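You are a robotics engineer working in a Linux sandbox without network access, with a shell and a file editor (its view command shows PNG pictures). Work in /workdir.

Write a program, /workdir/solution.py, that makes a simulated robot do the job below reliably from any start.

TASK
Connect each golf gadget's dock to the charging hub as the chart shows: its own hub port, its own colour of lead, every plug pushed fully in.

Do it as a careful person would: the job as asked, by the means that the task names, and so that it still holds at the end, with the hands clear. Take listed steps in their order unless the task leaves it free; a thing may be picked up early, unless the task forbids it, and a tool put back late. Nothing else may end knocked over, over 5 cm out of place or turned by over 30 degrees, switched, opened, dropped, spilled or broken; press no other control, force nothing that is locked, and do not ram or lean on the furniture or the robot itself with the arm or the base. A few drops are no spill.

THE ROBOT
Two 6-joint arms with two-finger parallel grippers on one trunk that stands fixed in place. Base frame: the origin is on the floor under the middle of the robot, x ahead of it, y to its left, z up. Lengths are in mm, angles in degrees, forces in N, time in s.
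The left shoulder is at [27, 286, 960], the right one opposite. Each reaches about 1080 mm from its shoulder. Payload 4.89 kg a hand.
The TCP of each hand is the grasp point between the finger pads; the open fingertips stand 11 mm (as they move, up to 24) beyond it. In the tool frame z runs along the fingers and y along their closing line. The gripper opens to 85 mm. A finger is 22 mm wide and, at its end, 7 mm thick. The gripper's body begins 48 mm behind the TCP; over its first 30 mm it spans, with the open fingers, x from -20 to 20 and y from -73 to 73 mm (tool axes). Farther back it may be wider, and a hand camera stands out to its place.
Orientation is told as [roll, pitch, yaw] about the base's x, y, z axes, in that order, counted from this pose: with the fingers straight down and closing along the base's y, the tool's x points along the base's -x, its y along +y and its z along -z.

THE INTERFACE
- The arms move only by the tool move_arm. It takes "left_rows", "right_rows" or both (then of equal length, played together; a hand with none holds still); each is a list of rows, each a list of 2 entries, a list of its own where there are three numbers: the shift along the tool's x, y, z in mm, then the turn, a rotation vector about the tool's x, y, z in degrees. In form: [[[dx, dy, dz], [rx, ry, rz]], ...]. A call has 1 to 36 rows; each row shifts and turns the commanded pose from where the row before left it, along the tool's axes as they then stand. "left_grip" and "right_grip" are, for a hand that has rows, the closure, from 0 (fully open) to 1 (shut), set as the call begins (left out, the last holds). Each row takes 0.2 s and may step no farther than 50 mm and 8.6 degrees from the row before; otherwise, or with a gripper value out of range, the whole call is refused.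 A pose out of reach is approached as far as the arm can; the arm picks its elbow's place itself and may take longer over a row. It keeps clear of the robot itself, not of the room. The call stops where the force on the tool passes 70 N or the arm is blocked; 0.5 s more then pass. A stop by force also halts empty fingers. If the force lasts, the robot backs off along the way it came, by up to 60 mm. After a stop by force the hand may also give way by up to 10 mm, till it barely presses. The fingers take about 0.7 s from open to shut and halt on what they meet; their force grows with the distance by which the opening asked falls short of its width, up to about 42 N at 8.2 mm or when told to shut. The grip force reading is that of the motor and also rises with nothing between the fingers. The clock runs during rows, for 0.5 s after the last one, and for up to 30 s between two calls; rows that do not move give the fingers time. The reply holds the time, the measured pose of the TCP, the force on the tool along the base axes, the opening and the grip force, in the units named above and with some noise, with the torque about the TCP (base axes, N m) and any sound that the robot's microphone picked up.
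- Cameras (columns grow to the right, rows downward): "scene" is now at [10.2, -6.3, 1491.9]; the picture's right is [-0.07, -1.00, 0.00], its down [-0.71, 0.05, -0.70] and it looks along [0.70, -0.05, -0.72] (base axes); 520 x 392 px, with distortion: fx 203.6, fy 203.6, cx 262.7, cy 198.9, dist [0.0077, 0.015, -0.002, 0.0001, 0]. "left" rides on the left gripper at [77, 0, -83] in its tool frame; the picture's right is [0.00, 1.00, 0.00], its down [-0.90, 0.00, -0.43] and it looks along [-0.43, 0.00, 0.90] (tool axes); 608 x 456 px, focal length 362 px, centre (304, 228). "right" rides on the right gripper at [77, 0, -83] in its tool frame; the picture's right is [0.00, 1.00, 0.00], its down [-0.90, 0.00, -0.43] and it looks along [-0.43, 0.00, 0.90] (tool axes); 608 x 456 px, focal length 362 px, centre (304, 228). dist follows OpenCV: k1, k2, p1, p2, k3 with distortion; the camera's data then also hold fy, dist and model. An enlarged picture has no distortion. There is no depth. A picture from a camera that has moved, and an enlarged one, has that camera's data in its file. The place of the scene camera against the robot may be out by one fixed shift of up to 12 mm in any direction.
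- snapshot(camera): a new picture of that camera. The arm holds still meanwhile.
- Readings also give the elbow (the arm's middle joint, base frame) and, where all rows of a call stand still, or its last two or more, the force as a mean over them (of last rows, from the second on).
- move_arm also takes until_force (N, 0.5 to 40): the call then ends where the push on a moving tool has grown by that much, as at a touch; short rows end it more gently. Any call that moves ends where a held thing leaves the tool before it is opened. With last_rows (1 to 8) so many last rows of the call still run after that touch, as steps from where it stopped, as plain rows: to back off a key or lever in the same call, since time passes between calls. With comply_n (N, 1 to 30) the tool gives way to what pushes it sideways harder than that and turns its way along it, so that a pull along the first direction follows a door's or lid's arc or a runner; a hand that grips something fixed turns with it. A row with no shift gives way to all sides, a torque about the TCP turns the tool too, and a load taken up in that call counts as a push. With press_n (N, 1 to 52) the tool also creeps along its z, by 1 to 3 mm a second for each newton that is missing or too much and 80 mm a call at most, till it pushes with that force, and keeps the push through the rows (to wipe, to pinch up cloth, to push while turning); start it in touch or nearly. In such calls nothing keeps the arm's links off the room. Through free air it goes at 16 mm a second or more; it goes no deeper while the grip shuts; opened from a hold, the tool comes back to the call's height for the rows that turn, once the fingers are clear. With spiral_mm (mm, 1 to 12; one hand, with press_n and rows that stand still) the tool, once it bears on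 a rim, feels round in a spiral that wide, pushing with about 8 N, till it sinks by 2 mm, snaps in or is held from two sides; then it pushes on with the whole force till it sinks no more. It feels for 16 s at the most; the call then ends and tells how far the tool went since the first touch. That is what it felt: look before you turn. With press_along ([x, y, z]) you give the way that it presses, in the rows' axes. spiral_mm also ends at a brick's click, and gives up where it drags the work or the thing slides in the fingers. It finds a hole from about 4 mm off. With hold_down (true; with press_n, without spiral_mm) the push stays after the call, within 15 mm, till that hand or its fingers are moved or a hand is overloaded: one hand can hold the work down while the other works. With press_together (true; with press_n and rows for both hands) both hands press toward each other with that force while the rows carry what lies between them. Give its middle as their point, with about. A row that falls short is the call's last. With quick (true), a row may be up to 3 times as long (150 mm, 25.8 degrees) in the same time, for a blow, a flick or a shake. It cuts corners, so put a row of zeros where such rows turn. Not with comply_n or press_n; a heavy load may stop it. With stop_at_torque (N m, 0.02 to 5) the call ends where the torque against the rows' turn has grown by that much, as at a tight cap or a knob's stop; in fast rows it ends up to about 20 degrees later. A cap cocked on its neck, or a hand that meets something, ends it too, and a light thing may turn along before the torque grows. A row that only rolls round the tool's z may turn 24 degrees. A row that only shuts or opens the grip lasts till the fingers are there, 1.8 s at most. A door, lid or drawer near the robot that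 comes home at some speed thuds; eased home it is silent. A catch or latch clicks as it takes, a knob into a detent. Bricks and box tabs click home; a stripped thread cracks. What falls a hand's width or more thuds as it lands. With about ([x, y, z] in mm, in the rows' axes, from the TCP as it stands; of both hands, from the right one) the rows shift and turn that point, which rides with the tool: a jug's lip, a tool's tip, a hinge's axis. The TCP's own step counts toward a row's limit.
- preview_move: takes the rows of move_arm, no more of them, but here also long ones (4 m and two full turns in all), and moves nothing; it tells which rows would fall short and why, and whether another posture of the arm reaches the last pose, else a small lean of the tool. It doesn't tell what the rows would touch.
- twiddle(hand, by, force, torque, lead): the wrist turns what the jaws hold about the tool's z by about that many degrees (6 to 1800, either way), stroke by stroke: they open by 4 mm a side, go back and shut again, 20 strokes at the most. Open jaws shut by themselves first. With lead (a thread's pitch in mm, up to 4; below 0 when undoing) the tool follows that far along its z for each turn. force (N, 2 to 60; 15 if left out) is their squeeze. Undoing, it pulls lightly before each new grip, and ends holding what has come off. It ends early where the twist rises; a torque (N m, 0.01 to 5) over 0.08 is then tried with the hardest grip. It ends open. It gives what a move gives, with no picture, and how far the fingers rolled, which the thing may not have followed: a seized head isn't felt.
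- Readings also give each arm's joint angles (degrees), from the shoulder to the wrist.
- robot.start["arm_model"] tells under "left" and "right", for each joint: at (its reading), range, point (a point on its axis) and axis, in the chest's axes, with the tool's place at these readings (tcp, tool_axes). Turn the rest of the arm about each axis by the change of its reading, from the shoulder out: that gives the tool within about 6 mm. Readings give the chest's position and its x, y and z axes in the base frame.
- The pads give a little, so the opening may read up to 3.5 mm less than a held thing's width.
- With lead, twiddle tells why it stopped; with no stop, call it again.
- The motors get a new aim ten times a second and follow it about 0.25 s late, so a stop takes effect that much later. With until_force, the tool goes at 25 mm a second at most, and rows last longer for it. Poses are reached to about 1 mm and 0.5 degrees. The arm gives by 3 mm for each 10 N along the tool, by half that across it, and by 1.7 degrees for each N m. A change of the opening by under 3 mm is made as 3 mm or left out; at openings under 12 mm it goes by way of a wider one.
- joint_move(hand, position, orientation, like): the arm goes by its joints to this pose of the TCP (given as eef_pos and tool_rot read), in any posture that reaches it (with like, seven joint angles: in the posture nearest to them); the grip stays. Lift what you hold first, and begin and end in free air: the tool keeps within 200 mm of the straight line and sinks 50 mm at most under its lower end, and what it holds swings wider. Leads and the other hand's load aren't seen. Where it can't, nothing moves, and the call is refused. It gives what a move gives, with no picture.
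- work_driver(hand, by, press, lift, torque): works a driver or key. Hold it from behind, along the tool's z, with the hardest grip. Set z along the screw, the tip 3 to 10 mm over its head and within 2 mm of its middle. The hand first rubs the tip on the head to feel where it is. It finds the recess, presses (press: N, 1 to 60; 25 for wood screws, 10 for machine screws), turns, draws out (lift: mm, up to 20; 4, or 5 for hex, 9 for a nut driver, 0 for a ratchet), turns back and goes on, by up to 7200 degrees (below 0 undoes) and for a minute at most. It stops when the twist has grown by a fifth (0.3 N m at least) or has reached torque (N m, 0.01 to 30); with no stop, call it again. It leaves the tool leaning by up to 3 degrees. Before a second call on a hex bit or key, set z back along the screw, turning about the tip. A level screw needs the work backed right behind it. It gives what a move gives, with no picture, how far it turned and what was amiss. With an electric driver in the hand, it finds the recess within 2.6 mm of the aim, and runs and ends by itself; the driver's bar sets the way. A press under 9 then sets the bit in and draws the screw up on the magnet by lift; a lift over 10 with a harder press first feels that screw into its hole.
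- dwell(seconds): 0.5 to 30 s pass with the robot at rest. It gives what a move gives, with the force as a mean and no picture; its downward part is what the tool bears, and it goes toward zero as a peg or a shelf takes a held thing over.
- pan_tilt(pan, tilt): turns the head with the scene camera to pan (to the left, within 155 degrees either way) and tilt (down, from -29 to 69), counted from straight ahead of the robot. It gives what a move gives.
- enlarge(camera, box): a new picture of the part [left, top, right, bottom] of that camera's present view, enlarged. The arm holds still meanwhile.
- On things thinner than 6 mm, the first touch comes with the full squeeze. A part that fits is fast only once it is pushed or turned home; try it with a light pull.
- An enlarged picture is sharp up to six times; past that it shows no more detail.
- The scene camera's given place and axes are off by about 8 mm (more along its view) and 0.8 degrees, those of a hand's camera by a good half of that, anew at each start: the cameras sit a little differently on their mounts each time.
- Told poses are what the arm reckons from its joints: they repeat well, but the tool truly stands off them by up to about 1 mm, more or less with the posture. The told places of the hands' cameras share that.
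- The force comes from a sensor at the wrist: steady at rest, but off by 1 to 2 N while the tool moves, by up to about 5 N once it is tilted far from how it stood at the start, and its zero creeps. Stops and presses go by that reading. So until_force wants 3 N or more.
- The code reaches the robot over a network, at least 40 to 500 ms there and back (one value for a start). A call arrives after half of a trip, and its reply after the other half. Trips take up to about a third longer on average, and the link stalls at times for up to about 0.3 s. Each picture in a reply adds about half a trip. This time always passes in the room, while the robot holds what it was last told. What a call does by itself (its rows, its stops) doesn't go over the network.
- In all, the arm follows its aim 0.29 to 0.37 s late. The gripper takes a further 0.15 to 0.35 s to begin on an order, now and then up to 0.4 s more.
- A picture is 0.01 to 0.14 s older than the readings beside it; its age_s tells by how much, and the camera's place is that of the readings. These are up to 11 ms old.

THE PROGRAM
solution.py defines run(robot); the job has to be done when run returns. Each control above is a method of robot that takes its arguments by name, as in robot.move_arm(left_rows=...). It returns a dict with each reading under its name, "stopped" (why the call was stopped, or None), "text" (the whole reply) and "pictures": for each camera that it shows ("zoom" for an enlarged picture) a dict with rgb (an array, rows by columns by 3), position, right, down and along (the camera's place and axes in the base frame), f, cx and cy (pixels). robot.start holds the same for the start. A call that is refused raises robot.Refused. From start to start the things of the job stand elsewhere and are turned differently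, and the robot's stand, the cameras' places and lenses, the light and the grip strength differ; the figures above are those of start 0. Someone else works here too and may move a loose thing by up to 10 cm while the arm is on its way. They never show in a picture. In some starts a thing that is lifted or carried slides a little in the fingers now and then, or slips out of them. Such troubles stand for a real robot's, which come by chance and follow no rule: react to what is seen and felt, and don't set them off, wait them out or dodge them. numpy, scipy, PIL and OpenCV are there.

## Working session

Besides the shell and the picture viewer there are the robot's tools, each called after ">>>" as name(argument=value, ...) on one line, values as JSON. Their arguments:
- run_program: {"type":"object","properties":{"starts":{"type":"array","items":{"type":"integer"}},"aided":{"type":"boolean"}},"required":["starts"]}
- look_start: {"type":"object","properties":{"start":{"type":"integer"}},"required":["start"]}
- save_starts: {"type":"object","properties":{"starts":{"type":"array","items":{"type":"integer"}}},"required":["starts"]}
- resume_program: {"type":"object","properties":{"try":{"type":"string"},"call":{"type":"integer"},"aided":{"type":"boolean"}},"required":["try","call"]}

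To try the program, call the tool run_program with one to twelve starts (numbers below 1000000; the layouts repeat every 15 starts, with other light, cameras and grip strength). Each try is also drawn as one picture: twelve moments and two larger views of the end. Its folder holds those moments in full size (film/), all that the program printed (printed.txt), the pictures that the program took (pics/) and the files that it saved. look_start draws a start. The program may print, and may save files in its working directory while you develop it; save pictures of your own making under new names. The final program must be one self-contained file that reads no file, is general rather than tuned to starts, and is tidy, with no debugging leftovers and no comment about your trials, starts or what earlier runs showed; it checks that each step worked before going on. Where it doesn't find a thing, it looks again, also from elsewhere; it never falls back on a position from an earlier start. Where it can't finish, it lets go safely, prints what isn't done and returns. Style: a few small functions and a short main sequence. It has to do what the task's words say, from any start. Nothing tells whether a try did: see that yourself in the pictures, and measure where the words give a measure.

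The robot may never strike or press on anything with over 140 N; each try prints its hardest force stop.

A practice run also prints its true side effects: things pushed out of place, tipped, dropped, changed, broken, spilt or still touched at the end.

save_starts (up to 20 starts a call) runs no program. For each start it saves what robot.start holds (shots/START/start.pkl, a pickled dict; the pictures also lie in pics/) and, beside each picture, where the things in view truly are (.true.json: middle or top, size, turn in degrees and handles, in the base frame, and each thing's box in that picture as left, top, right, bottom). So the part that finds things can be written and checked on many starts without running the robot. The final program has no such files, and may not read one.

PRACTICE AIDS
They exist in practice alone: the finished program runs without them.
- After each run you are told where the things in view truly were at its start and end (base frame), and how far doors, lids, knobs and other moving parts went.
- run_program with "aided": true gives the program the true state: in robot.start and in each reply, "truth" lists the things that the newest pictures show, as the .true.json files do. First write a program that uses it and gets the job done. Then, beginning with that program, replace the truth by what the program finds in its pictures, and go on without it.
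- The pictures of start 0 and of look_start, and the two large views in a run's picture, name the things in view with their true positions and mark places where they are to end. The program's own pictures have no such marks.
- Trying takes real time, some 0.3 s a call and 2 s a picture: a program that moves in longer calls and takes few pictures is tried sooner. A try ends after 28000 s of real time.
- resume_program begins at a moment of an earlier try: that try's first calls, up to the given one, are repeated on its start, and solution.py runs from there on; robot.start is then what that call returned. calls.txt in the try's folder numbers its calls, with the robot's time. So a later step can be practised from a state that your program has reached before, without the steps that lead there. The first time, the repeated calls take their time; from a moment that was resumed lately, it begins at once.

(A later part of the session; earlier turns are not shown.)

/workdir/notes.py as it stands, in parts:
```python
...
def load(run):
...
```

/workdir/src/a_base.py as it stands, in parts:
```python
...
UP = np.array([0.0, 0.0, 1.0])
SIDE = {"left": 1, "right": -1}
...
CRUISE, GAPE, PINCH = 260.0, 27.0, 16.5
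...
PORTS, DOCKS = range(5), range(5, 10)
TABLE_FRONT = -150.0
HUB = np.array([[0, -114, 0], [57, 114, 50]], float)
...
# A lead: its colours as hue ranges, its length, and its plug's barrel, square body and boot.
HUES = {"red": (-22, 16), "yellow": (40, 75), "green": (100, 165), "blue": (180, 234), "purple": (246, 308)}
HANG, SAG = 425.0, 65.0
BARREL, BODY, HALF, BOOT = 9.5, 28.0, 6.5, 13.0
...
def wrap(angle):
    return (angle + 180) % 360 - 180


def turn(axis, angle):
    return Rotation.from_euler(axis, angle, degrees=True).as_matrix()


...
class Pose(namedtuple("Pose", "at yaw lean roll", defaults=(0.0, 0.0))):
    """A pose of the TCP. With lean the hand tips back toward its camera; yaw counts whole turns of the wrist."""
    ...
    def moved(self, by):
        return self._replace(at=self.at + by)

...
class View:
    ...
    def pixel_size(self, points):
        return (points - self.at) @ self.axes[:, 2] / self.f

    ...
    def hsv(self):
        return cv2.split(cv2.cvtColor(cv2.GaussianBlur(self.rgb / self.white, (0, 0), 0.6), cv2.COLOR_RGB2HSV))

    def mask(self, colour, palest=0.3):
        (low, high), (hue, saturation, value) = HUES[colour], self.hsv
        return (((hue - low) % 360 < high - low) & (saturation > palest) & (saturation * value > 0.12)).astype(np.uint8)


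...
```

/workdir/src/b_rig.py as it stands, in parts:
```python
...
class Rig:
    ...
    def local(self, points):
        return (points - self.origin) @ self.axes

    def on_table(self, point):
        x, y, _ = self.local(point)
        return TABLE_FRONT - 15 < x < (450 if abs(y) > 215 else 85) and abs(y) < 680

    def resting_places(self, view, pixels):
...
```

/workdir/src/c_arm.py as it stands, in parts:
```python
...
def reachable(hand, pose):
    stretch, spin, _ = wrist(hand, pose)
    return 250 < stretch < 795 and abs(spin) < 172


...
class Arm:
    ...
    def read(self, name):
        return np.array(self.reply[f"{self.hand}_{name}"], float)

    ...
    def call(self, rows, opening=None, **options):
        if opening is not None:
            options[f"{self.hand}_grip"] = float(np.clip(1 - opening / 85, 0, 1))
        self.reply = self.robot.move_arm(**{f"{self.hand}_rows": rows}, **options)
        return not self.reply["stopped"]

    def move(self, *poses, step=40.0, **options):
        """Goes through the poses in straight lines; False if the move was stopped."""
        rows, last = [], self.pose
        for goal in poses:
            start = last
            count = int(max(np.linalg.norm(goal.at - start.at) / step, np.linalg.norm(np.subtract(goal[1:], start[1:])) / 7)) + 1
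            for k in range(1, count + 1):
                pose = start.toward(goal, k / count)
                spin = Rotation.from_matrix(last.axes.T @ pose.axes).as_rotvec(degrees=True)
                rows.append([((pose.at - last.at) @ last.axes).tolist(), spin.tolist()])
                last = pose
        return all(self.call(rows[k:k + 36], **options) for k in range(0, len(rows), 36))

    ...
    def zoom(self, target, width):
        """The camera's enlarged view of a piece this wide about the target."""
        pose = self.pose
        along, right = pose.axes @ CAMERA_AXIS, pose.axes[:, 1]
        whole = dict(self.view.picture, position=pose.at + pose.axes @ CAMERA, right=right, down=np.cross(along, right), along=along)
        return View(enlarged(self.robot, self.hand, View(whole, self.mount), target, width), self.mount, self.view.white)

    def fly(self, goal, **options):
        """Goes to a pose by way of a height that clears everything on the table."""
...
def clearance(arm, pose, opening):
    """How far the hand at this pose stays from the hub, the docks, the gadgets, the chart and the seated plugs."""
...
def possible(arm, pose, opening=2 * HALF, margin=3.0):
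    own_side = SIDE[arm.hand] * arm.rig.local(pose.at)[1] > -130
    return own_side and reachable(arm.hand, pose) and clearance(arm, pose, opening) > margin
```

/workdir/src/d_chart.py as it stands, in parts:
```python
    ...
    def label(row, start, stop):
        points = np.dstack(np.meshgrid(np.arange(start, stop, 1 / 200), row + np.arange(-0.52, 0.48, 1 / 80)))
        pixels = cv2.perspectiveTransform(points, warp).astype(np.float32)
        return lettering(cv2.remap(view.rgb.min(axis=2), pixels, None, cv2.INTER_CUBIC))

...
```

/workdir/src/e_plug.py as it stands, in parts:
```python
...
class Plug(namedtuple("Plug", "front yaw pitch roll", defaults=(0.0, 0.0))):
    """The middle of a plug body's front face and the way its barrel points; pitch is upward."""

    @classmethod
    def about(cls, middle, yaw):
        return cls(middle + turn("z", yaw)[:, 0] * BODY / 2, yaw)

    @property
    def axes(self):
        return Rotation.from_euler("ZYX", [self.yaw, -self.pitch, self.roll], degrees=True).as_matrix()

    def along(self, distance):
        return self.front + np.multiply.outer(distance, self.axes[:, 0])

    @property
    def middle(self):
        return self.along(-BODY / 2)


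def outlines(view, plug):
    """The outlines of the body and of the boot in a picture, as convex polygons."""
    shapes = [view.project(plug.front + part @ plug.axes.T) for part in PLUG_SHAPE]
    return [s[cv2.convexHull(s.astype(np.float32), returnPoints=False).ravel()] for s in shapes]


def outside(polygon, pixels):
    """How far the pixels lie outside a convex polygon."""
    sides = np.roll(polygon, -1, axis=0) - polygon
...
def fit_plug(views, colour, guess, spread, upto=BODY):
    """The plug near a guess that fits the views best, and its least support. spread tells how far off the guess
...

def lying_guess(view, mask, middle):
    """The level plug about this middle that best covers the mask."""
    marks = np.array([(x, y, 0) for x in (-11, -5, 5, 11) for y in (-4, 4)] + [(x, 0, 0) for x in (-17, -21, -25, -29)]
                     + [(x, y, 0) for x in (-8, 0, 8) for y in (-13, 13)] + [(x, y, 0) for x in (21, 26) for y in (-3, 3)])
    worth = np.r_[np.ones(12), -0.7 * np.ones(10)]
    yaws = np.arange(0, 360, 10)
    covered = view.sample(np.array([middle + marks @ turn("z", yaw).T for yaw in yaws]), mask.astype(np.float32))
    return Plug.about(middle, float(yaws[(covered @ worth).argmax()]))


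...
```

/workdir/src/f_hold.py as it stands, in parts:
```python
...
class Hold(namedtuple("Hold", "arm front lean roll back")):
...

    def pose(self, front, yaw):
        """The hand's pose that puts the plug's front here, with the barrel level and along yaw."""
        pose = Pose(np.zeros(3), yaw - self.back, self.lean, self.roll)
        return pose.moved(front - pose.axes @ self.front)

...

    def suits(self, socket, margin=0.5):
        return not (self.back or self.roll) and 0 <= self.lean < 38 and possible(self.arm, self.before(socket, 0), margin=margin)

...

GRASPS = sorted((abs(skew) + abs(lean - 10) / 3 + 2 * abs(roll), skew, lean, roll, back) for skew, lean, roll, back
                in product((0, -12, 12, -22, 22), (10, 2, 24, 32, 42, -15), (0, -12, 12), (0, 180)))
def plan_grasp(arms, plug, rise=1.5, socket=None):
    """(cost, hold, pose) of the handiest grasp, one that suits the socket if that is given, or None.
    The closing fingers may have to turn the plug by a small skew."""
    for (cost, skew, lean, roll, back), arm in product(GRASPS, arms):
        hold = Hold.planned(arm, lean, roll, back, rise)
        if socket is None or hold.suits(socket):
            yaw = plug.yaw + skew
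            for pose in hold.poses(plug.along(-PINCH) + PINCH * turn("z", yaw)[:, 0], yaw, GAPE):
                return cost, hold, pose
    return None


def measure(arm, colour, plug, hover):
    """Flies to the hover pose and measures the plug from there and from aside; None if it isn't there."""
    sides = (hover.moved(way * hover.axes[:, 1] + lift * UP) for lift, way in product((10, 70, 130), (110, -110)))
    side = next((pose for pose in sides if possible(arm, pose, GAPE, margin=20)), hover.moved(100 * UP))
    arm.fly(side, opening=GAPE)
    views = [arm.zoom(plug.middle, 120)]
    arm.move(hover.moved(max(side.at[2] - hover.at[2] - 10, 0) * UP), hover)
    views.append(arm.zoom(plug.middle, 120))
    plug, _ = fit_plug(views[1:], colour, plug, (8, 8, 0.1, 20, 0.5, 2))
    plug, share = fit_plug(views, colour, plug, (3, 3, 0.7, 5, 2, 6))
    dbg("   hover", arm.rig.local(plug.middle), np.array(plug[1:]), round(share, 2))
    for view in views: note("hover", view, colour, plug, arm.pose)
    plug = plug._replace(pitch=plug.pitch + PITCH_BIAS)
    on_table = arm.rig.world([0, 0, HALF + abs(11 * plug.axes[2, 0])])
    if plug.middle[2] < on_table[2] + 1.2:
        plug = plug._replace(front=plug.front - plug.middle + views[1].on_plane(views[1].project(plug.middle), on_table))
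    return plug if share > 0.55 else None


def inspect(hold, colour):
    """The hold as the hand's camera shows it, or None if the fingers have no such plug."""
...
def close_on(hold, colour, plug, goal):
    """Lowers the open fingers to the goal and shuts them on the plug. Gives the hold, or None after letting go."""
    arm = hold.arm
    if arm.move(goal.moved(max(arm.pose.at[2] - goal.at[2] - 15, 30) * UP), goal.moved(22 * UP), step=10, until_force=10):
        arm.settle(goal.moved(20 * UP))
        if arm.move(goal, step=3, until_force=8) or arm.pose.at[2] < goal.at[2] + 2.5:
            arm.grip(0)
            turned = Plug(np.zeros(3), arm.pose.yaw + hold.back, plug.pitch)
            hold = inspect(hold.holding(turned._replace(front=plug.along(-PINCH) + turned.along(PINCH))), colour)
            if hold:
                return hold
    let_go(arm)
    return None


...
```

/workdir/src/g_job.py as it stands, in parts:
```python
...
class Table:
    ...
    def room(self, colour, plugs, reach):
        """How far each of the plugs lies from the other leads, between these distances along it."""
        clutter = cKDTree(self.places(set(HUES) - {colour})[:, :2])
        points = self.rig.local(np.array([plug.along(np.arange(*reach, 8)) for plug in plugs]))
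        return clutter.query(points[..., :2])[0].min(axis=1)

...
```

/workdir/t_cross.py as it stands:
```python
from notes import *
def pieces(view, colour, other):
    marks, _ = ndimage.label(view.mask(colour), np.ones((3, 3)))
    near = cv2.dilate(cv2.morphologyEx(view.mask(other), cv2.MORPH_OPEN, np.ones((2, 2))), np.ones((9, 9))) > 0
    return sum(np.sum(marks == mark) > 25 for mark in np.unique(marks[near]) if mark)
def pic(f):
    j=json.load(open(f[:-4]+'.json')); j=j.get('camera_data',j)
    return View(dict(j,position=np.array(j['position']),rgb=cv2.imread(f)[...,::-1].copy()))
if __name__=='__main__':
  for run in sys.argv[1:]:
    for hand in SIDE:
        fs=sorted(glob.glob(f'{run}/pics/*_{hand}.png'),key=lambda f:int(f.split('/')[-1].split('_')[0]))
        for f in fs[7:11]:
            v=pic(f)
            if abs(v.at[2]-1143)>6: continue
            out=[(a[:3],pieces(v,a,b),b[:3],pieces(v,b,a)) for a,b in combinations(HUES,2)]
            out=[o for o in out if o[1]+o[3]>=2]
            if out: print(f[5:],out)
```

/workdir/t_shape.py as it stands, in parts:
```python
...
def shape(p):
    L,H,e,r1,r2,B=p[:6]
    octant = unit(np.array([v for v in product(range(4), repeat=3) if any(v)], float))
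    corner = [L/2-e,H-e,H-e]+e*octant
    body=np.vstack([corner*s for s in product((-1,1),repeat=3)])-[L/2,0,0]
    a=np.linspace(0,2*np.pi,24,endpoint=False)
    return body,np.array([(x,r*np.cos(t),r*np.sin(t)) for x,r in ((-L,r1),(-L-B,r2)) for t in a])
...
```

View /workdir/v/ov.png

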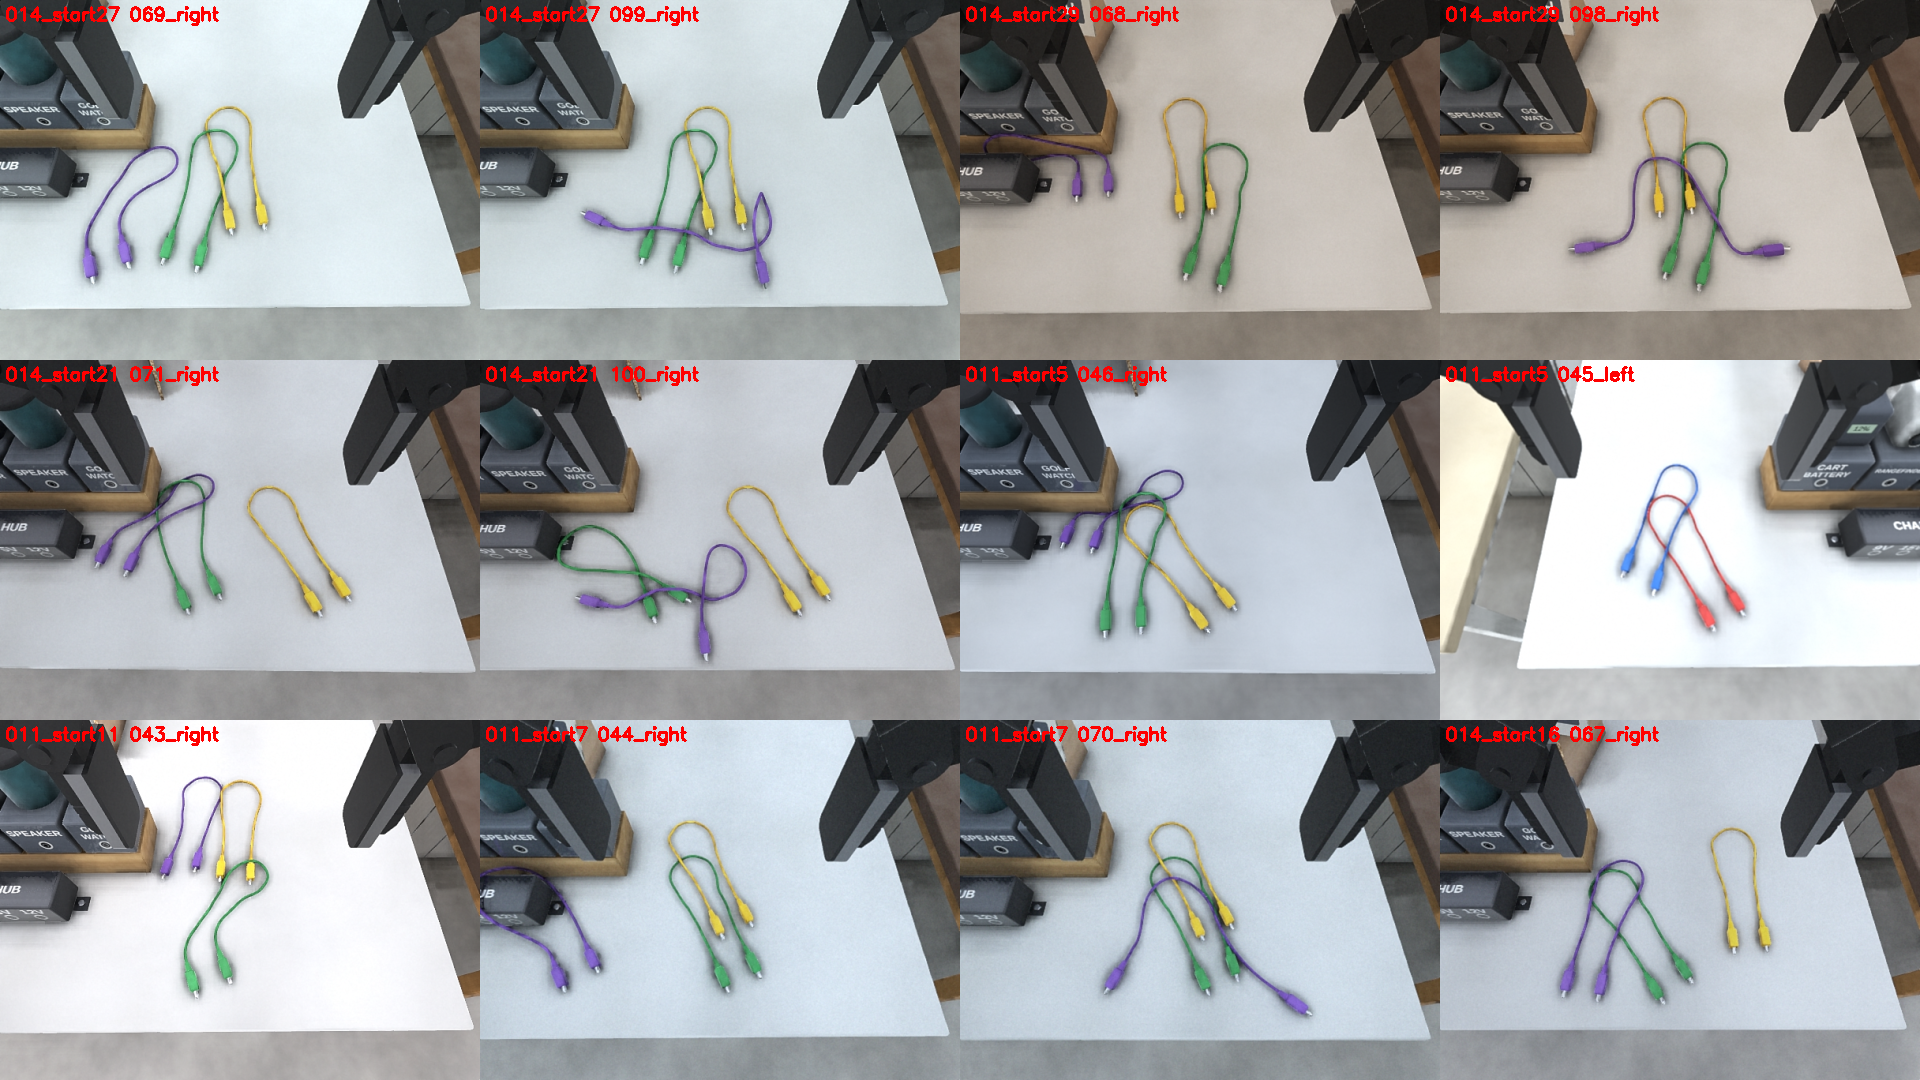

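```bash
cd /workdir && cat > t_hue.py <<'EOF'
from notes import *
for run in sys.argv[1:]:
    H={c:[] for c in HUES}
    for n in load(run):
        if n['kind']!='hover': continue
        v,p=n['view'],n['plug']
        if not any(np.linalg.norm(p.middle-t['centre'])<5 for t in n['truth']): continue
        m=np.zeros(v.rgb.shape[:2],np.uint8); cv2.fillConvexPoly(m,outlines(v,p)[0].round().astype(np.int32),1); m=cv2.erode(m,np.ones((11,11)))>0
        H[n['colour']].append((wrap(v.hsv[0][m]-np.mean(HUES[n['colour']]))+np.mean(HUES[n['colour']]))[::7])
    print(run[-7:],' '.join(f"{c[:3]} {np.percentile(np.concatenate(h),[2,50,98]).round().astype(int)}" for c,h in H.items() if h))
EOF
python3 t_hue.py runs/014_start*; cat > t_cross2.py <<'EOF'
from t_cross import *
def overpasses(view, upper, lower):
    pieces, _ = ndimage.label(view.mask(lower), np.ones((3, 3)))
    pieces[np.bincount(pieces.ravel())[pieces] < 25] = 0
    gaps = ndimage.maximum_filter(pieces, 15) > ndimage.minimum_filter(np.where(pieces, pieces, pieces.size), 15)
    bridges, _ = ndimage.label(gaps & (view.mask(upper) > 0), np.ones((3, 3)))
    return int(np.sum(np.bincount(bridges.ravel())[1:] > 12))
for run in sys.argv[1:]:
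    for hand in SIDE:
        fs=sorted(glob.glob(f'{run}/pics/*_{hand}.png'),key=lambda f:int(f.split('/')[-1].split('_')[0]))
        last=None
        for f in fs[7:24]:
            v=pic(f)
            if abs(v.at[2]-1143)>6: continue
            out=[f"{a[:3]}>{b[:3]}:{overpasses(v,a,b)}" for a,b in permutations(HUES,2) if overpasses(v,a,b)]
            if out!=last and out: print(f[5:].replace('/pics',''),*out)
            last=out
EOF
python3 t_cross2.py runs/014_start{16,17,21,24,27,29} runs/011_start{5,11,7}
```

```text
start16 red [-3 -1  1] yel [42 50 52] gre [132 136 137] blu [214 216 220] pur [262 265 267]
start17 red [1 2 3] yel [42 49 51] gre [130 134 136] blu [214 215 219] pur [262 266 268]
start18 red [0 1 2] yel [41 49 60] gre [133 136 139] blu [214 216 218] pur [261 264 267]
start19 red [-1  0  1] yel [42 47 49] gre [137 139 141] blu [214 216 219] pur [258 262 265]
start21 red [0 2 3] yel [41 49 52] gre [130 133 136] blu [213 216 220] pur [264 267 268]
start24 red [-3 -1  1] yel [43 49 54] gre [ 48 142 148] blu [212 216 219] pur [258 262 264]
start25 red [-1  1  2] yel [41 48 51] gre [132 135 137] blu [214 216 219] pur [262 266 268]
start27 red [1 1 2] yel [42 50 51] gre [132 135 137] blu [212 214 217] pur [262 265 267]
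start28 red [0 1 3] yel [42 49 50] gre [133 136 138] blu [213 216 218] pur [262 265 267]
start29 red [1 2 3] yel [40 47 50] gre [127 133 134] blu [214 216 219] pur [264 267 268]
014_start16/208_left.png blu>red:2
014_start16/318_left.png gre>red:1
014_start16/064_right.png pur>gre:4
014_start16/156_right.png yel>gre:2 pur>gre:3
014_start16/182_right.png pur>gre:4
014_start16/210_right.png blu>yel:1 pur>gre:4
014_start16/265_right.png blu>yel:1
014_start16/292_right.png blu>yel:1 pur>yel:1 pur>blu:1
014_start16/319_right.png gre>yel:2 blu>yel:1 pur>yel:1 pur>blu:1
014_start17/315_left.png gre>red:1 gre>blu:1
014_start17/212_right.png blu>yel:1
014_start17/263_right.png blu>yel:1 pur>yel:2
014_start17/316_right.png gre>yel:2 blu>yel:1 pur>yel:1
014_start21/263_left.png blu>red:2
014_start21/068_right.png gre>pur:1 pur>gre:1
014_start21/071_right.png gre>pur:1 pur>gre:2
014_start21/096_right.png pur>gre:2
014_start21/125_right.png yel>gre:1 gre>yel:1 gre>pur:1 pur>gre:1
014_start21/128_right.png gre>yel:1 gre>pur:1 pur>gre:1
014_start21/156_right.png yel>gre:1 gre>yel:1 gre>pur:1 pur>gre:1
014_start21/180_right.png gre>yel:1 gre>pur:1 pur>gre:1
014_start21/208_right.png pur>gre:1
014_start21/264_right.png blu>yel:1 pur>gre:1
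014_start21/317_right.png pur>yel:1 pur>blu:1
014_start21/343_right.png pur>blu:1
014_start21/371_right.png gre>yel:2 gre>pur:1 pur>blu:1
014_start21/384_right.png gre>yel:2 gre>pur:1 pur>yel:1 pur>blu:1
014_start24/239_left.png blu>red:2
014_start24/066_right.png gre>pur:1 pur>gre:3
014_start24/098_right.png gre>yel:1 pur>gre:1
014_start24/102_right.png gre>pur:2 pur>gre:3
014_start24/265_right.png gre>pur:2 blu>yel:1 pur>gre:3
014_start24/304_right.png yel>gre:1 gre>pur:1 blu>yel:1 pur>yel:2 pur>gre:1
014_start24/329_right.png yel>gre:2 gre>yel:2 gre>pur:1 blu>yel:1 pur>yel:1 pur>blu:1
014_start24/368_right.png yel>gre:1 gre>yel:2 gre>pur:1 pur>yel:1 pur>blu:1
014_start27/234_left.png blu>red:2
014_start27/066_right.png gre>yel:1
014_start27/095_right.png yel>gre:1 gre>yel:1 pur>gre:2
014_start27/153_right.png yel>gre:3 gre>yel:2 pur>gre:2
014_start27/183_right.png pur>gre:2
014_start27/235_right.png blu>yel:1 pur>gre:2
014_start27/281_right.png blu>yel:1
014_start27/341_right.png blu>yel:1 pur>yel:1
014_start27/391_right.png gre>yel:2 blu>yel:1 pur>yel:1
014_start29/298_left.png yel>red:2
014_start29/064_right.png gre>yel:1
014_start29/095_right.png gre>yel:1 pur>yel:2 pur>gre:2
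014_start29/182_right.png gre>pur:2
014_start29/187_right.png yel>gre:1 gre>pur:2
014_start29/196_right.png gre>pur:2
014_start29/201_right.png yel>gre:1 gre>pur:1
014_start29/209_right.png gre>pur:2
011_start5/043_left.png blu>red:2
011_start5/045_left.png red>blu:1 blu>red:3
011_start5/044_right.png gre>yel:2 gre>pur:2
011_start5/169_right.png yel>gre:1 gre>pur:2
011_start5/188_right.png gre>pur:2
011_start5/422_right.png yel>gre:2 gre>pur:2
011_start5/481_right.png gre>pur:2
011_start11/230_left.png blu>red:2
011_start11/041_right.png yel>gre:2 gre>yel:2
011_start11/148_right.png gre>yel:1
011_start11/178_right.png yel>gre:1 gre>yel:1
011_start11/231_right.png yel>gre:1 gre>yel:1 blu>yel:1
011_start11/268_right.png yel>gre:2 gre>yel:1 blu>yel:1
011_start11/447_right.png yel>gre:2 gre>yel:1 blu>yel:1 pur>yel:2
011_start7/253_left.png blu>red:2
011_start7/042_right.png yel>gre:1
011_start7/070_right.png yel>gre:1 pur>yel:1 pur>gre:1
011_start7/165_right.png yel>gre:4 yel>pur:1
011_start7/254_right.png blu>yel:1
011_start7/336_right.png blu>yel:1 pur>yel:2
011_start7/360_right.png blu>yel:1 pur>yel:1 pur>blu:1
011_start7/389_right.png gre>yel:1 blu>yel:1 pur>yel:1 pur>blu:1
```

```bash
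cd /workdir && python3 - <<'EOF'
from t_cross import *
def bridges(view, upper, lower):
    pieces, _ = ndimage.label(view.mask(lower), np.ones((3, 3)))
    pieces[np.bincount(pieces.ravel())[pieces] < 25] = 0
    gaps = ndimage.maximum_filter(pieces, 15) > ndimage.minimum_filter(np.where(pieces, pieces, pieces.size), 15)
    return gaps & (view.mask(upper) > 0)
fs=['014_start21/pics/125_right','014_start21/pics/156_right','014_start27/pics/153_right','011_start11/pics/178_right','011_start11/pics/041_right','014_start27/pics/066_right']
ims=[]
for f in fs:
    v=pic('runs/'+f+'.png'); im=v.rgb.copy()
    im[bridges(v,'green','yellow')]=(255,0,0); im[bridges(v,'yellow','green')]=(0,0,255)
    im=cv2.resize(im[::-1,::-1,::-1][110:410,60:460],(640,480),interpolation=cv2.INTER_CUBIC); cv2.putText(im,f.replace('/pics/',' '),(5,20),0,0.6,(0,0,255),2); ims.append(im)
cv2.imwrite('v/ov.png',np.vstack([np.hstack(ims[i:i+3]) for i in range(0,6,3)]))
EOF
```

```text
(no output)
```

View /workdir/v/ov.png

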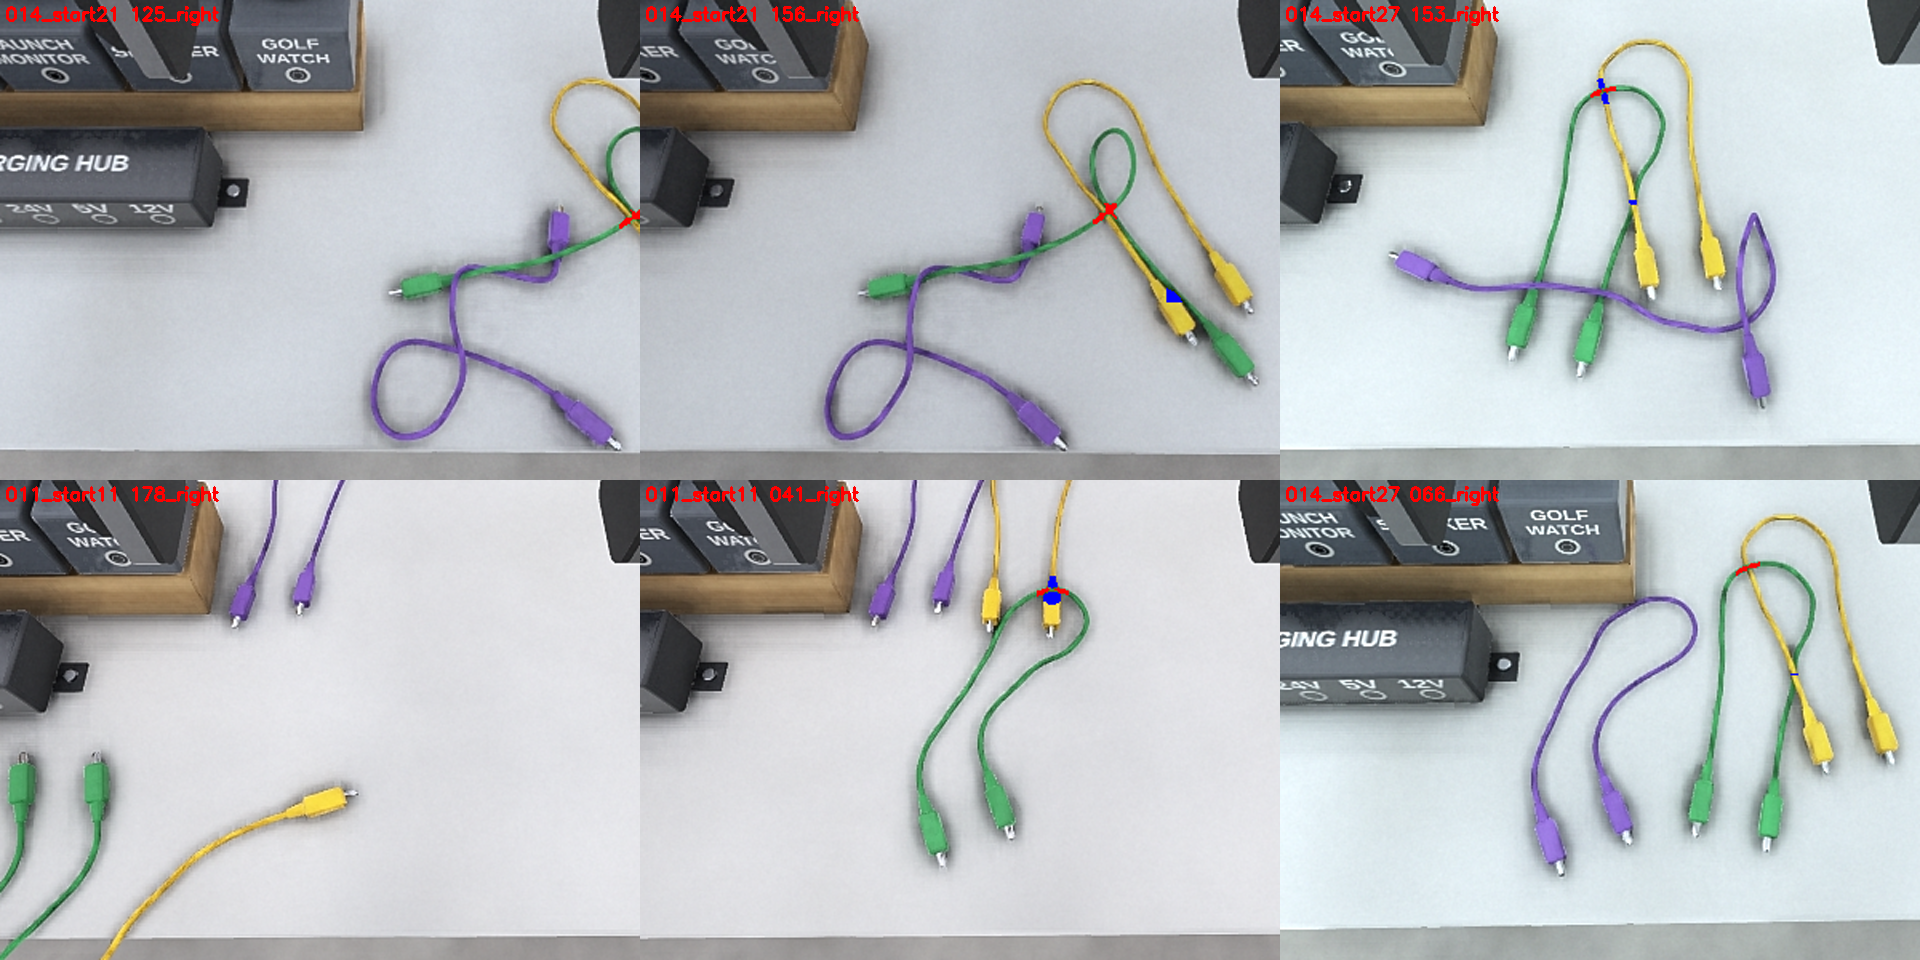

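```bash
cd /workdir && cat > t_cross3.py <<'EOF'
from t_cross import *
def under(view, pair, show=None):
    masks = [view.mask(colour) for colour in pair]
    meetings, _ = ndimage.label(cv2.dilate(masks[0], np.ones((11, 11))) & cv2.dilate(masks[1], np.ones((11, 11))))
    if not meetings.any(): return [0,0]
    hue, saturation, value = view.hsv
    tints = [np.median(view.rgb[cv2.erode(mask,np.ones((2,2))) > 0], axis=0) for mask in masks]
    nearer = np.linalg.norm(view.rgb[:, :, None] - np.array(tints), axis=3).argmin(axis=2)
    blend = (cv2.morphologyEx(masks[0] | masks[1], cv2.MORPH_CLOSE, np.ones((5, 5))) > 0) & (saturation > 0.3) & ((masks[0] | masks[1]) == 0)
    out = []
    for k in (0, 1):
        own = ((masks[k] > 0) | (blend & (nearer == k))) & (meetings > 0)
        if show is not None: show[own]=((255,0,0),(0,0,255))[k]
        parts, _ = ndimage.label(own, np.ones((3, 3)))
        own &= np.bincount(parts.ravel())[parts] > 7
        out.append(len(np.unique(parts[own])) - len(np.unique(meetings[own])))
    return out
if __name__=='__main__':
  for run in sys.argv[1:]:
    for hand in SIDE:
        fs=sorted(glob.glob(f'{run}/pics/*_{hand}.png'),key=lambda f:int(f.split('/')[-1].split('_')[0]))
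        last=None
        for f in fs[7:18]:
            v=pic(f)
            if abs(v.at[2]-1143)>6: continue
            out=[]
            for a,b in combinations(HUES,2):
                u=under(v,(a,b))
                out+=[f"{b[:3]}>{a[:3]}:{u[0]}"]*(u[0]>0)+[f"{a[:3]}>{b[:3]}:{u[1]}"]*(u[1]>0)
            if out!=last and out: print(f[5:].replace('/pics',''),*out)
            last=out
EOF
python3 t_cross3.py runs/014_start{16,17,21,24,27,29} runs/011_start{5,11,7} 2>&1 | grep -v -i warn
```

```text
  return _methods._mean(a, axis=axis, dtype=dtype,
  ret = um.true_divide(
014_start16/208_left.png blu>red:2 pur>red:2 blu>pur:1
014_start16/064_right.png blu>gre:1 pur>gre:4
014_start16/067_right.png blu>gre:2 pur>gre:4
014_start16/098_right.png blu>gre:3 pur>gre:4
014_start16/123_right.png blu>gre:2 pur>gre:4
014_start16/156_right.png yel>gre:2 blu>gre:1 pur>gre:3
014_start16/182_right.png pur>gre:4
014_start16/210_right.png blu>yel:1 blu>gre:1 pur>gre:4
014_start16/235_right.png blu>yel:1 pur>gre:3
014_start16/265_right.png blu>yel:1
014_start16/292_right.png blu>yel:1 pur>yel:1 pur>blu:1
014_start16/319_right.png gre>yel:2 blu>yel:1 pur>yel:1 pur>blu:1
014_start17/212_right.png blu>yel:1
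014_start17/263_right.png blu>yel:1 pur>yel:2
014_start17/290_right.png blu>yel:1 pur>yel:1
014_start17/316_right.png gre>yel:2 blu>yel:1 pur>yel:1
014_start21/068_right.png pur>gre:2 gre>pur:2
014_start21/071_right.png pur>gre:2 gre>pur:1
014_start21/096_right.png blu>gre:1 pur>gre:2
014_start21/125_right.png gre>yel:1 yel>gre:1 pur>gre:2 gre>pur:2 blu>pur:1
014_start21/128_right.png gre>yel:1 pur>gre:2 gre>pur:2 blu>pur:1
014_start21/208_right.png yel>gre:1 gre>blu:1 pur>gre:1
014_start21/234_right.png pur>gre:1
014_start21/264_right.png blu>yel:1 pur>gre:1
014_start24/239_left.png blu>red:2 pur>red:2
014_start24/066_right.png blu>gre:3 pur>gre:3 gre>pur:1 blu>pur:1
014_start24/098_right.png blu>gre:1 pur>gre:1 pur>blu:1
014_start24/102_right.png blu>gre:3 pur>gre:3 gre>pur:3 blu>pur:2
014_start24/131_right.png blu>gre:3 gre>blu:2 pur>gre:3 gre>pur:3 blu>pur:2
014_start24/159_right.png blu>gre:3 pur>gre:3 gre>pur:3 blu>pur:2
014_start24/187_right.png blu>gre:3 pur>gre:3 gre>pur:3 pur>blu:1 blu>pur:2
014_start24/212_right.png blu>gre:2 pur>gre:2 gre>pur:3 blu>pur:2
014_start24/240_right.png blu>yel:1 blu>gre:2 pur>gre:2 gre>pur:3 blu>pur:2
014_start24/278_right.png blu>yel:1 blu>gre:2 pur>gre:3 gre>pur:3 blu>pur:2
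014_start27/234_left.png blu>red:3 red>blu:1 pur>red:2
014_start27/066_right.png gre>yel:1
014_start27/095_right.png gre>yel:1 pur>gre:2
014_start27/183_right.png blu>gre:2 pur>gre:2
014_start27/208_right.png blu>gre:1 pur>gre:2
014_start27/235_right.png blu>yel:1 blu>gre:3 pur>gre:2
014_start27/281_right.png blu>yel:1
014_start29/064_right.png gre>yel:1
014_start29/095_right.png red>yel:1 gre>yel:2 yel>gre:1 pur>yel:2 yel>pur:1 pur>gre:2
014_start29/098_right.png gre>yel:2 yel>gre:1 pur>yel:2 pur>gre:2
014_start29/128_right.png gre>yel:2 yel>gre:1 pur>yel:2 yel>pur:1 pur>gre:2
014_start29/153_right.png gre>yel:2 yel>gre:1 pur>yel:1 yel>pur:1 pur>gre:2
014_start29/182_right.png gre>pur:2
014_start29/187_right.png yel>gre:1 gre>pur:1
014_start29/196_right.png gre>pur:2
014_start29/201_right.png yel>gre:1 gre>pur:1
014_start29/209_right.png gre>pur:2
011_start5/043_left.png blu>red:2 pur>red:2
011_start5/045_left.png blu>red:2 pur>red:2 pur>blu:1
011_start5/044_right.png gre>yel:2 pur>gre:1 gre>pur:3 blu>pur:1
011_start5/046_right.png yel>red:1 gre>yel:2 pur>gre:1 gre>pur:3
011_start5/081_right.png gre>yel:2 pur>gre:1 gre>pur:3
011_start5/169_right.png yel>gre:1 pur>gre:1 gre>pur:3
011_start5/188_right.png pur>gre:1 gre>pur:3
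011_start5/248_right.png pur>gre:1 gre>pur:3 blu>pur:1
011_start5/306_right.png pur>gre:1 gre>pur:3
011_start11/230_left.png blu>red:3 red>blu:1 pur>red:2
011_start11/267_left.png blu>red:2 pur>red:2
011_start11/041_right.png gre>yel:1
011_start11/148_right.png gre>yel:2 yel>gre:1
011_start11/178_right.png gre>yel:1 yel>gre:1
011_start11/203_right.png gre>yel:1 yel>gre:2
011_start11/231_right.png gre>yel:1 yel>gre:2 blu>yel:1
011_start7/253_left.png blu>red:2 pur>red:2
011_start7/042_right.png yel>gre:1
011_start7/070_right.png gre>yel:1 yel>gre:2 pur>yel:1 yel>pur:1 blu>gre:1 pur>gre:1
011_start7/097_right.png gre>yel:1 yel>gre:2 pur>yel:1 yel>pur:1 gre>blu:1 pur>gre:1 pur>blu:1
011_start7/126_right.png gre>yel:1 yel>gre:2 pur>yel:1 yel>pur:1 gre>blu:1 pur>blu:1
011_start7/165_right.png gre>yel:1 yel>gre:4 yel>pur:1
011_start7/222_right.png pur>gre:1
011_start7/254_right.png blu>yel:1 pur>gre:1
011_start7/279_right.png blu>yel:1
```

```bash
cd /workdir && cat > ed.py <<'EOF'
def sub(path, old, new, count=1):
    s=open(path).read(); assert s.count(old)>=1, (path, old[:60]); assert count!=1 or s.count(old)==1, ("many", old[:60])
    open(path,'w').write(s.replace(old,new))
def between(path, a, b, new):
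    s=open(path).read(); i=s.index(a); j=s.index(b,i) if b else len(s)
    open(path,'w').write(s[:i]+new+s[j:])
EOF
python3 - <<'EOF'
from ed import *
A,B,C,E,F,G=['src/'+n+'.py' for n in 'a_base b_rig c_arm e_plug f_hold g_job'.split()]
sub(A,"TABLE_FRONT = -150.0","TABLE_FRONT, LANE = -150.0, 570.0")
sub(A,'"yellow": (40, 75)','"yellow": (39, 75)')
sub(B,'''    def on_table(self, point):
        x, y, _ = self.local(point)
        return TABLE_FRONT - 15 < x < (450 if abs(y) > 215 else 85) and abs(y) < 680
''','''    def on_table(self, points):
        x, y, _ = self.local(points).T
        return (x > TABLE_FRONT - 15) & (x < np.where(abs(y) > 215, 450, 85)) & (abs(y) < 680)
''')
sub(C,'''        return not self.reply["stopped"]''','''        return not self.reply["stopped"] and "out of reach" not in self.reply["text"]''')
sub(C,"False if the move was stopped.","False if the move was stopped or fell short.")
sub(C,'''    own_side = SIDE[arm.hand] * arm.rig.local(pose.at)[1] > -130
    return own_side and reachable(arm.hand, pose) and clearance(arm, pose, opening) > margin''','''    own_side = -130 < SIDE[arm.hand] * arm.rig.local(pose.at)[1] < LANE + 70
    return own_side and abs(pose.lean) < 44 and reachable(arm.hand, pose) and clearance(arm, pose, opening) > margin''')

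sub(E,'''    @property
    def middle(self):
        return self.along(-BODY / 2)
''','''    @property
    def middle(self):
        return self.along(-BODY / 2)

    def swung(self, yaw):
        """This plug, turned to that yaw about the place where the fingers take it."""
        return self._replace(front=self.along(-PINCH) + PINCH * self._replace(yaw=yaw).axes[:, 0], yaw=yaw)
''')
sub(E,'''def lying_guess(''','''def locate_plug(views, colour, guess):
    """(plug, support) for the plug that two close views show near a guess, lying or propped up on its nose."""
    level, _ = fit_plug(views[1:], colour, guess, (8, 8, 0.1, 20, 0.5, 2))
    best = fit_plug(views, colour, level, (3, 3, 0.7, 5, 2, 6))
    for pitch, skew in product((-25, -50), (0, -25, 25)):
        if best[1] < 0.6:
            propped = Plug(guess.front + 3 * UP, guess.yaw + skew, pitch)
            for spread in ((8, 8, 4, 20, 15, 6), (3, 3, 3, 5, 5, 15)):
                propped, share = fit_plug(views, colour, propped, spread)
            best = max(best, (propped, share), key=lambda fit: fit[1])
    return best


def lying_guess(''')
open(E,'a').write('''def underpasses(view, colour, other, point):
    """How often a close picture, taken of this point, shows a lead broken where it passes under another."""
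    reach = np.ones((2 * round(4 / view.pixel_size(point)) + 1,) * 2)
    own, across = (cv2.morphologyEx(view.mask(c), cv2.MORPH_OPEN, np.ones((3, 3))) for c in (colour, other))
    meetings, _ = ndimage.label(cv2.dilate(own, reach) & cv2.dilate(across, reach))
    pieces, _ = ndimage.label(own * meetings)
    solid = (pieces > 0) & (np.bincount(pieces.ravel())[pieces] * view.pixel_size(point) ** 2 > 5)
    return len(np.unique(pieces[solid])) - len(np.unique(meetings[solid]))


''')

between(F,'    def pose(self, front, yaw):','    def suits(','''    @property
    def facing(self):
        return -1 if self.back else 1

    def pose(self, plug):
        """The hand's pose at which the held plug would be this one."""
        pose = Pose(np.zeros(3), plug.yaw - self.back, self.lean + self.facing * plug.pitch, self.roll)
        return pose.moved(plug.front - pose.axes @ self.front)

    def poses(self, plug):
        """The same for each way round that the wrist can go there, as far as the open hand has room."""
        poses = [self.pose(plug._replace(yaw=self.back + wrap(plug.yaw - self.back) + turns)) for turns in (0, -360, 360)]
        return [pose for pose in poses if abs(pose.yaw) < 230 and possible(self.arm, pose, GAPE)
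                and reachable(self.arm.hand, pose.moved(CRUISE * UP))]

    def before(self, socket, gap, above=0.0):
        rig = self.arm.rig
        return self.pose(Plug(rig.sockets[socket] - gap * rig.inward + above * UP, rig.yaw))

''')
between(F,'''    @property
    def plug(self):''','GRASPS =','''    @property
    def plug(self):
        pose, by_edges = self.arm.pose, self.arm.read("opening") > 15.5
        return Plug(pose.at + pose.axes @ self.front, pose.yaw + self.back, self.facing * (pose.lean - self.lean), 45 * by_edges)

    def holding(self, plug):
        """This hold, corrected to where the plug is."""
        pose = self.arm.pose
        return self._replace(front=(plug.front - pose.at) @ pose.axes, lean=pose.lean - self.facing * plug.pitch)

    @property
    def filled(self):
        """Whether the fingers are as far apart as a plug's faces or, if it lay rolled, its edges."""
        return 11 < self.arm.read("opening") < 19.5


''')
sub(F,'''            yaw = plug.yaw + skew
            for pose in hold.poses(plug.along(-PINCH) + PINCH * turn("z", yaw)[:, 0], yaw, GAPE):
''','''            for pose in hold.poses(plug.swung(plug.yaw + skew)):
''')
between(F,'    sides = (hover.moved(','    dbg("   hover"','''    sides = [hover.moved(way * hover.axes[:, 1] + lift * UP) for lift, way in product((10, 70, 130), (110, -110))]
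    sides += [hover._replace(yaw=hover.yaw + way).moved(lift * UP) for lift, way in product((40, 100), (70, -70))]
    side = next((pose for pose in sides if possible(arm, pose, GAPE, margin=20)), hover.moved(100 * UP))
    arm.fly(side, opening=GAPE)
    views = [arm.zoom(plug.middle, 120)]
    arm.move(hover.moved(max(side.at[2] - hover.at[2] - 10, 0) * UP), hover)
    views.append(arm.zoom(plug.middle, 120))
    plug, share = locate_plug(views, colour, plug)
''')
sub(F,'''            turned = Plug(np.zeros(3), arm.pose.yaw + hold.back, plug.pitch)
            hold = inspect(hold.holding(turned._replace(front=plug.along(-PINCH) + turned.along(PINCH))), colour)
''','''            hold = inspect(hold.holding(plug.swung(arm.pose.yaw + hold.back)), colour)
''')
EOF
tail -25 src/e_plug.py; cat > t_loc.py <<'EOF'
from notes import *
import time
ims=[]
for run in sys.argv[1:]:
    L=open(run+'/debug.txt').read().split('\n'); ns=[n for n in load(run) if n['kind']=='hover']
    ch=[l for l in L if l.startswith(' choices') and l!=' choices []']
    H=[i for i,l in enumerate(L) if l.startswith('   hover')]
    origin=np.array(eval([l for l in L if l.startswith('[')][1].split(']')[0]+']'))
    for i,a,b in zip(H,ns[::2],ns[1::2]):
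        if float(L[i].split()[-1])>0.6: continue
        c=[l for l in L[:i] if l.startswith(' choices')][-1]; c=eval(c[9:])
        if not c: continue
        c=min(c,key=lambda c:c[0]); guess=Plug.about(origin+c[1],c[2]); t=time.time()
        p,s=locate_plug([a['view'],b['view']],b['colour'],guess)
        tr=min(b['truth'],key=lambda t:np.linalg.norm(p.middle-t['centre'])) if b['truth'] else None
        print(run[-7:],b['n'],L[i].split()[-1],'->',round(s,2),np.round(p[1:]),p.along(-15.5),tr and (tr['centre'],tr['tilt']-90,wrap(tr['yaw']-90)),round(time.time()-t,1))
EOF
python3 t_loc.py runs/014_start{24,29,21}
```

```text
    thick = depth[pixels[:, 1], pixels[:, 0]] * view.pixel_size(rig.resting_places(view, pixels)) > 4.3
    cores = np.zeros_like(mask)
    cores[pixels[thick, 1], pixels[thick, 0]] = 1
    _, _, stats, centres = cv2.connectedComponentsWithStats(cores)
    found = []
    for area, middle in zip(stats[1:, cv2.CC_STAT_AREA], rig.resting_places(view, centres[1:])):
        if 6 < area * view.pixel_size(middle) ** 2 < 700 and rig.on_table(middle):
            guess = lying_guess(view, mask, middle)
            fits = [fit_plug([view], colour, g, (8, 8, 0.2, 20, 1, 2)) for g in (guess, Plug.about(middle, guess.yaw + 180))]
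            plug, share = max(fits, key=lambda fit: fit[1])
            if share > 0.66 and all(np.linalg.norm(plug.middle - other.middle) > 10 for other, _ in found):
                found.append((plug, share))
    return found


def underpasses(view, colour, other, point):
    """How often a close picture, taken of this point, shows a lead broken where it passes under another."""
    reach = np.ones((2 * round(4 / view.pixel_size(point)) + 1,) * 2)
    own, across = (cv2.morphologyEx(view.mask(c), cv2.MORPH_OPEN, np.ones((3, 3))) for c in (colour, other))
    meetings, _ = ndimage.label(cv2.dilate(own, reach) & cv2.dilate(across, reach))
    pieces, _ = ndimage.label(own * meetings)
    solid = (pieces > 0) & (np.bincount(pieces.ravel())[pieces] * view.pixel_size(point) ** 2 > 5)
    return len(np.unique(pieces[solid])) - len(np.unique(meetings[solid]))


start24 289 0.2 -> 0.61 [246. -36. -11.] [ 684.08 -186.48  755.24] ([683.0, -187.0, 755.0], -34, 0.0) 3.9
start24 296 0.2 -> 0.68 [245. -36. -16.] [ 683.68 -187.36  753.56] ([683.0, -187.0, 755.0], -34, 0.0) 1.8
start24 303 0.2 -> 0.81 [248. -37. -12.] [ 684.39 -187.29  753.79] ([683.0, -187.0, 755.0], -34, 0.0) 1.9
start24 326 0.2 -> 0.68 [237. -43. -64.] [ 709.63 -188.69  756.35] ([709.0, -188.0, 758.0], -43, 37.0) 1.7
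start24 333 0.4 -> 0.64 [238. -43.  27.] [ 709.61 -188.41  756.85] ([709.0, -188.0, 758.0], -43, 37.0) 1.8
start24 340 0.3 -> 0.69 [236. -44.  22.] [ 709.5  -188.53  755.95] ([709.0, -188.0, 758.0], -43, 37.0) 1.8
start24 475 0.2 -> 0.31 [270. -60.  13.] [ 715.84 -158.44  756.56] ([713.0, -155.0, 761.0], -58, -17.0) 2.3
start24 482 0.2 -> 0.32 [270. -54.  37.] [ 716.41 -149.55  763.67] ([713.0, -155.0, 761.0], -58, -17.0) 2.3
start24 489 0.2 -> 0.23 [272. -71.   1.] [ 716.12 -156.01  752.28] ([713.0, -155.0, 761.0], -58, -17.0) 3.2
start29 160 0.2 -> 0.93 [377. -79.   8.] [ 689.6  -262.84  783.3 ] ([690.0, -261.0, 784.0], -80, -170.0) 2.1
start29 173 0.2 -> 0.23 [376. -78.  33.] [ 698.31 -278.43  767.65] ([690.0, -261.0, 784.0], -80, -170.0) 2.1
start29 180 0.3 -> 0.34 [308. -17.  22.] [ 687.81 -238.26  762.03] ([689.0, -248.0, 746.0], 0, 140.0) 2.6
start29 185 0.6 -> 0.0 [278.   0.   0.] [ 700.69 -249.11  744.3 ] ([689.0, -248.0, 746.0], 0, 140.0) 0.2
start29 329 0.6 -> 0.96 [296.   9.  -0.] [ 671.13 -192.79  748.5 ] ([672.0, -192.0, 749.0], 11, 116.0) 0.3
start21 326 0.6 -> 0.64 [305. -14. -34.] [ 680.92 -169.46  751.34] ([682.0, -168.0, 752.0], -12, 105.0) 0.6
start21 339 0.6 -> 0.83 [299. -13.  41.] [ 679.5  -171.96  749.61] ([679.0, -169.0, 752.0], -11, 107.0) 0.6
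```

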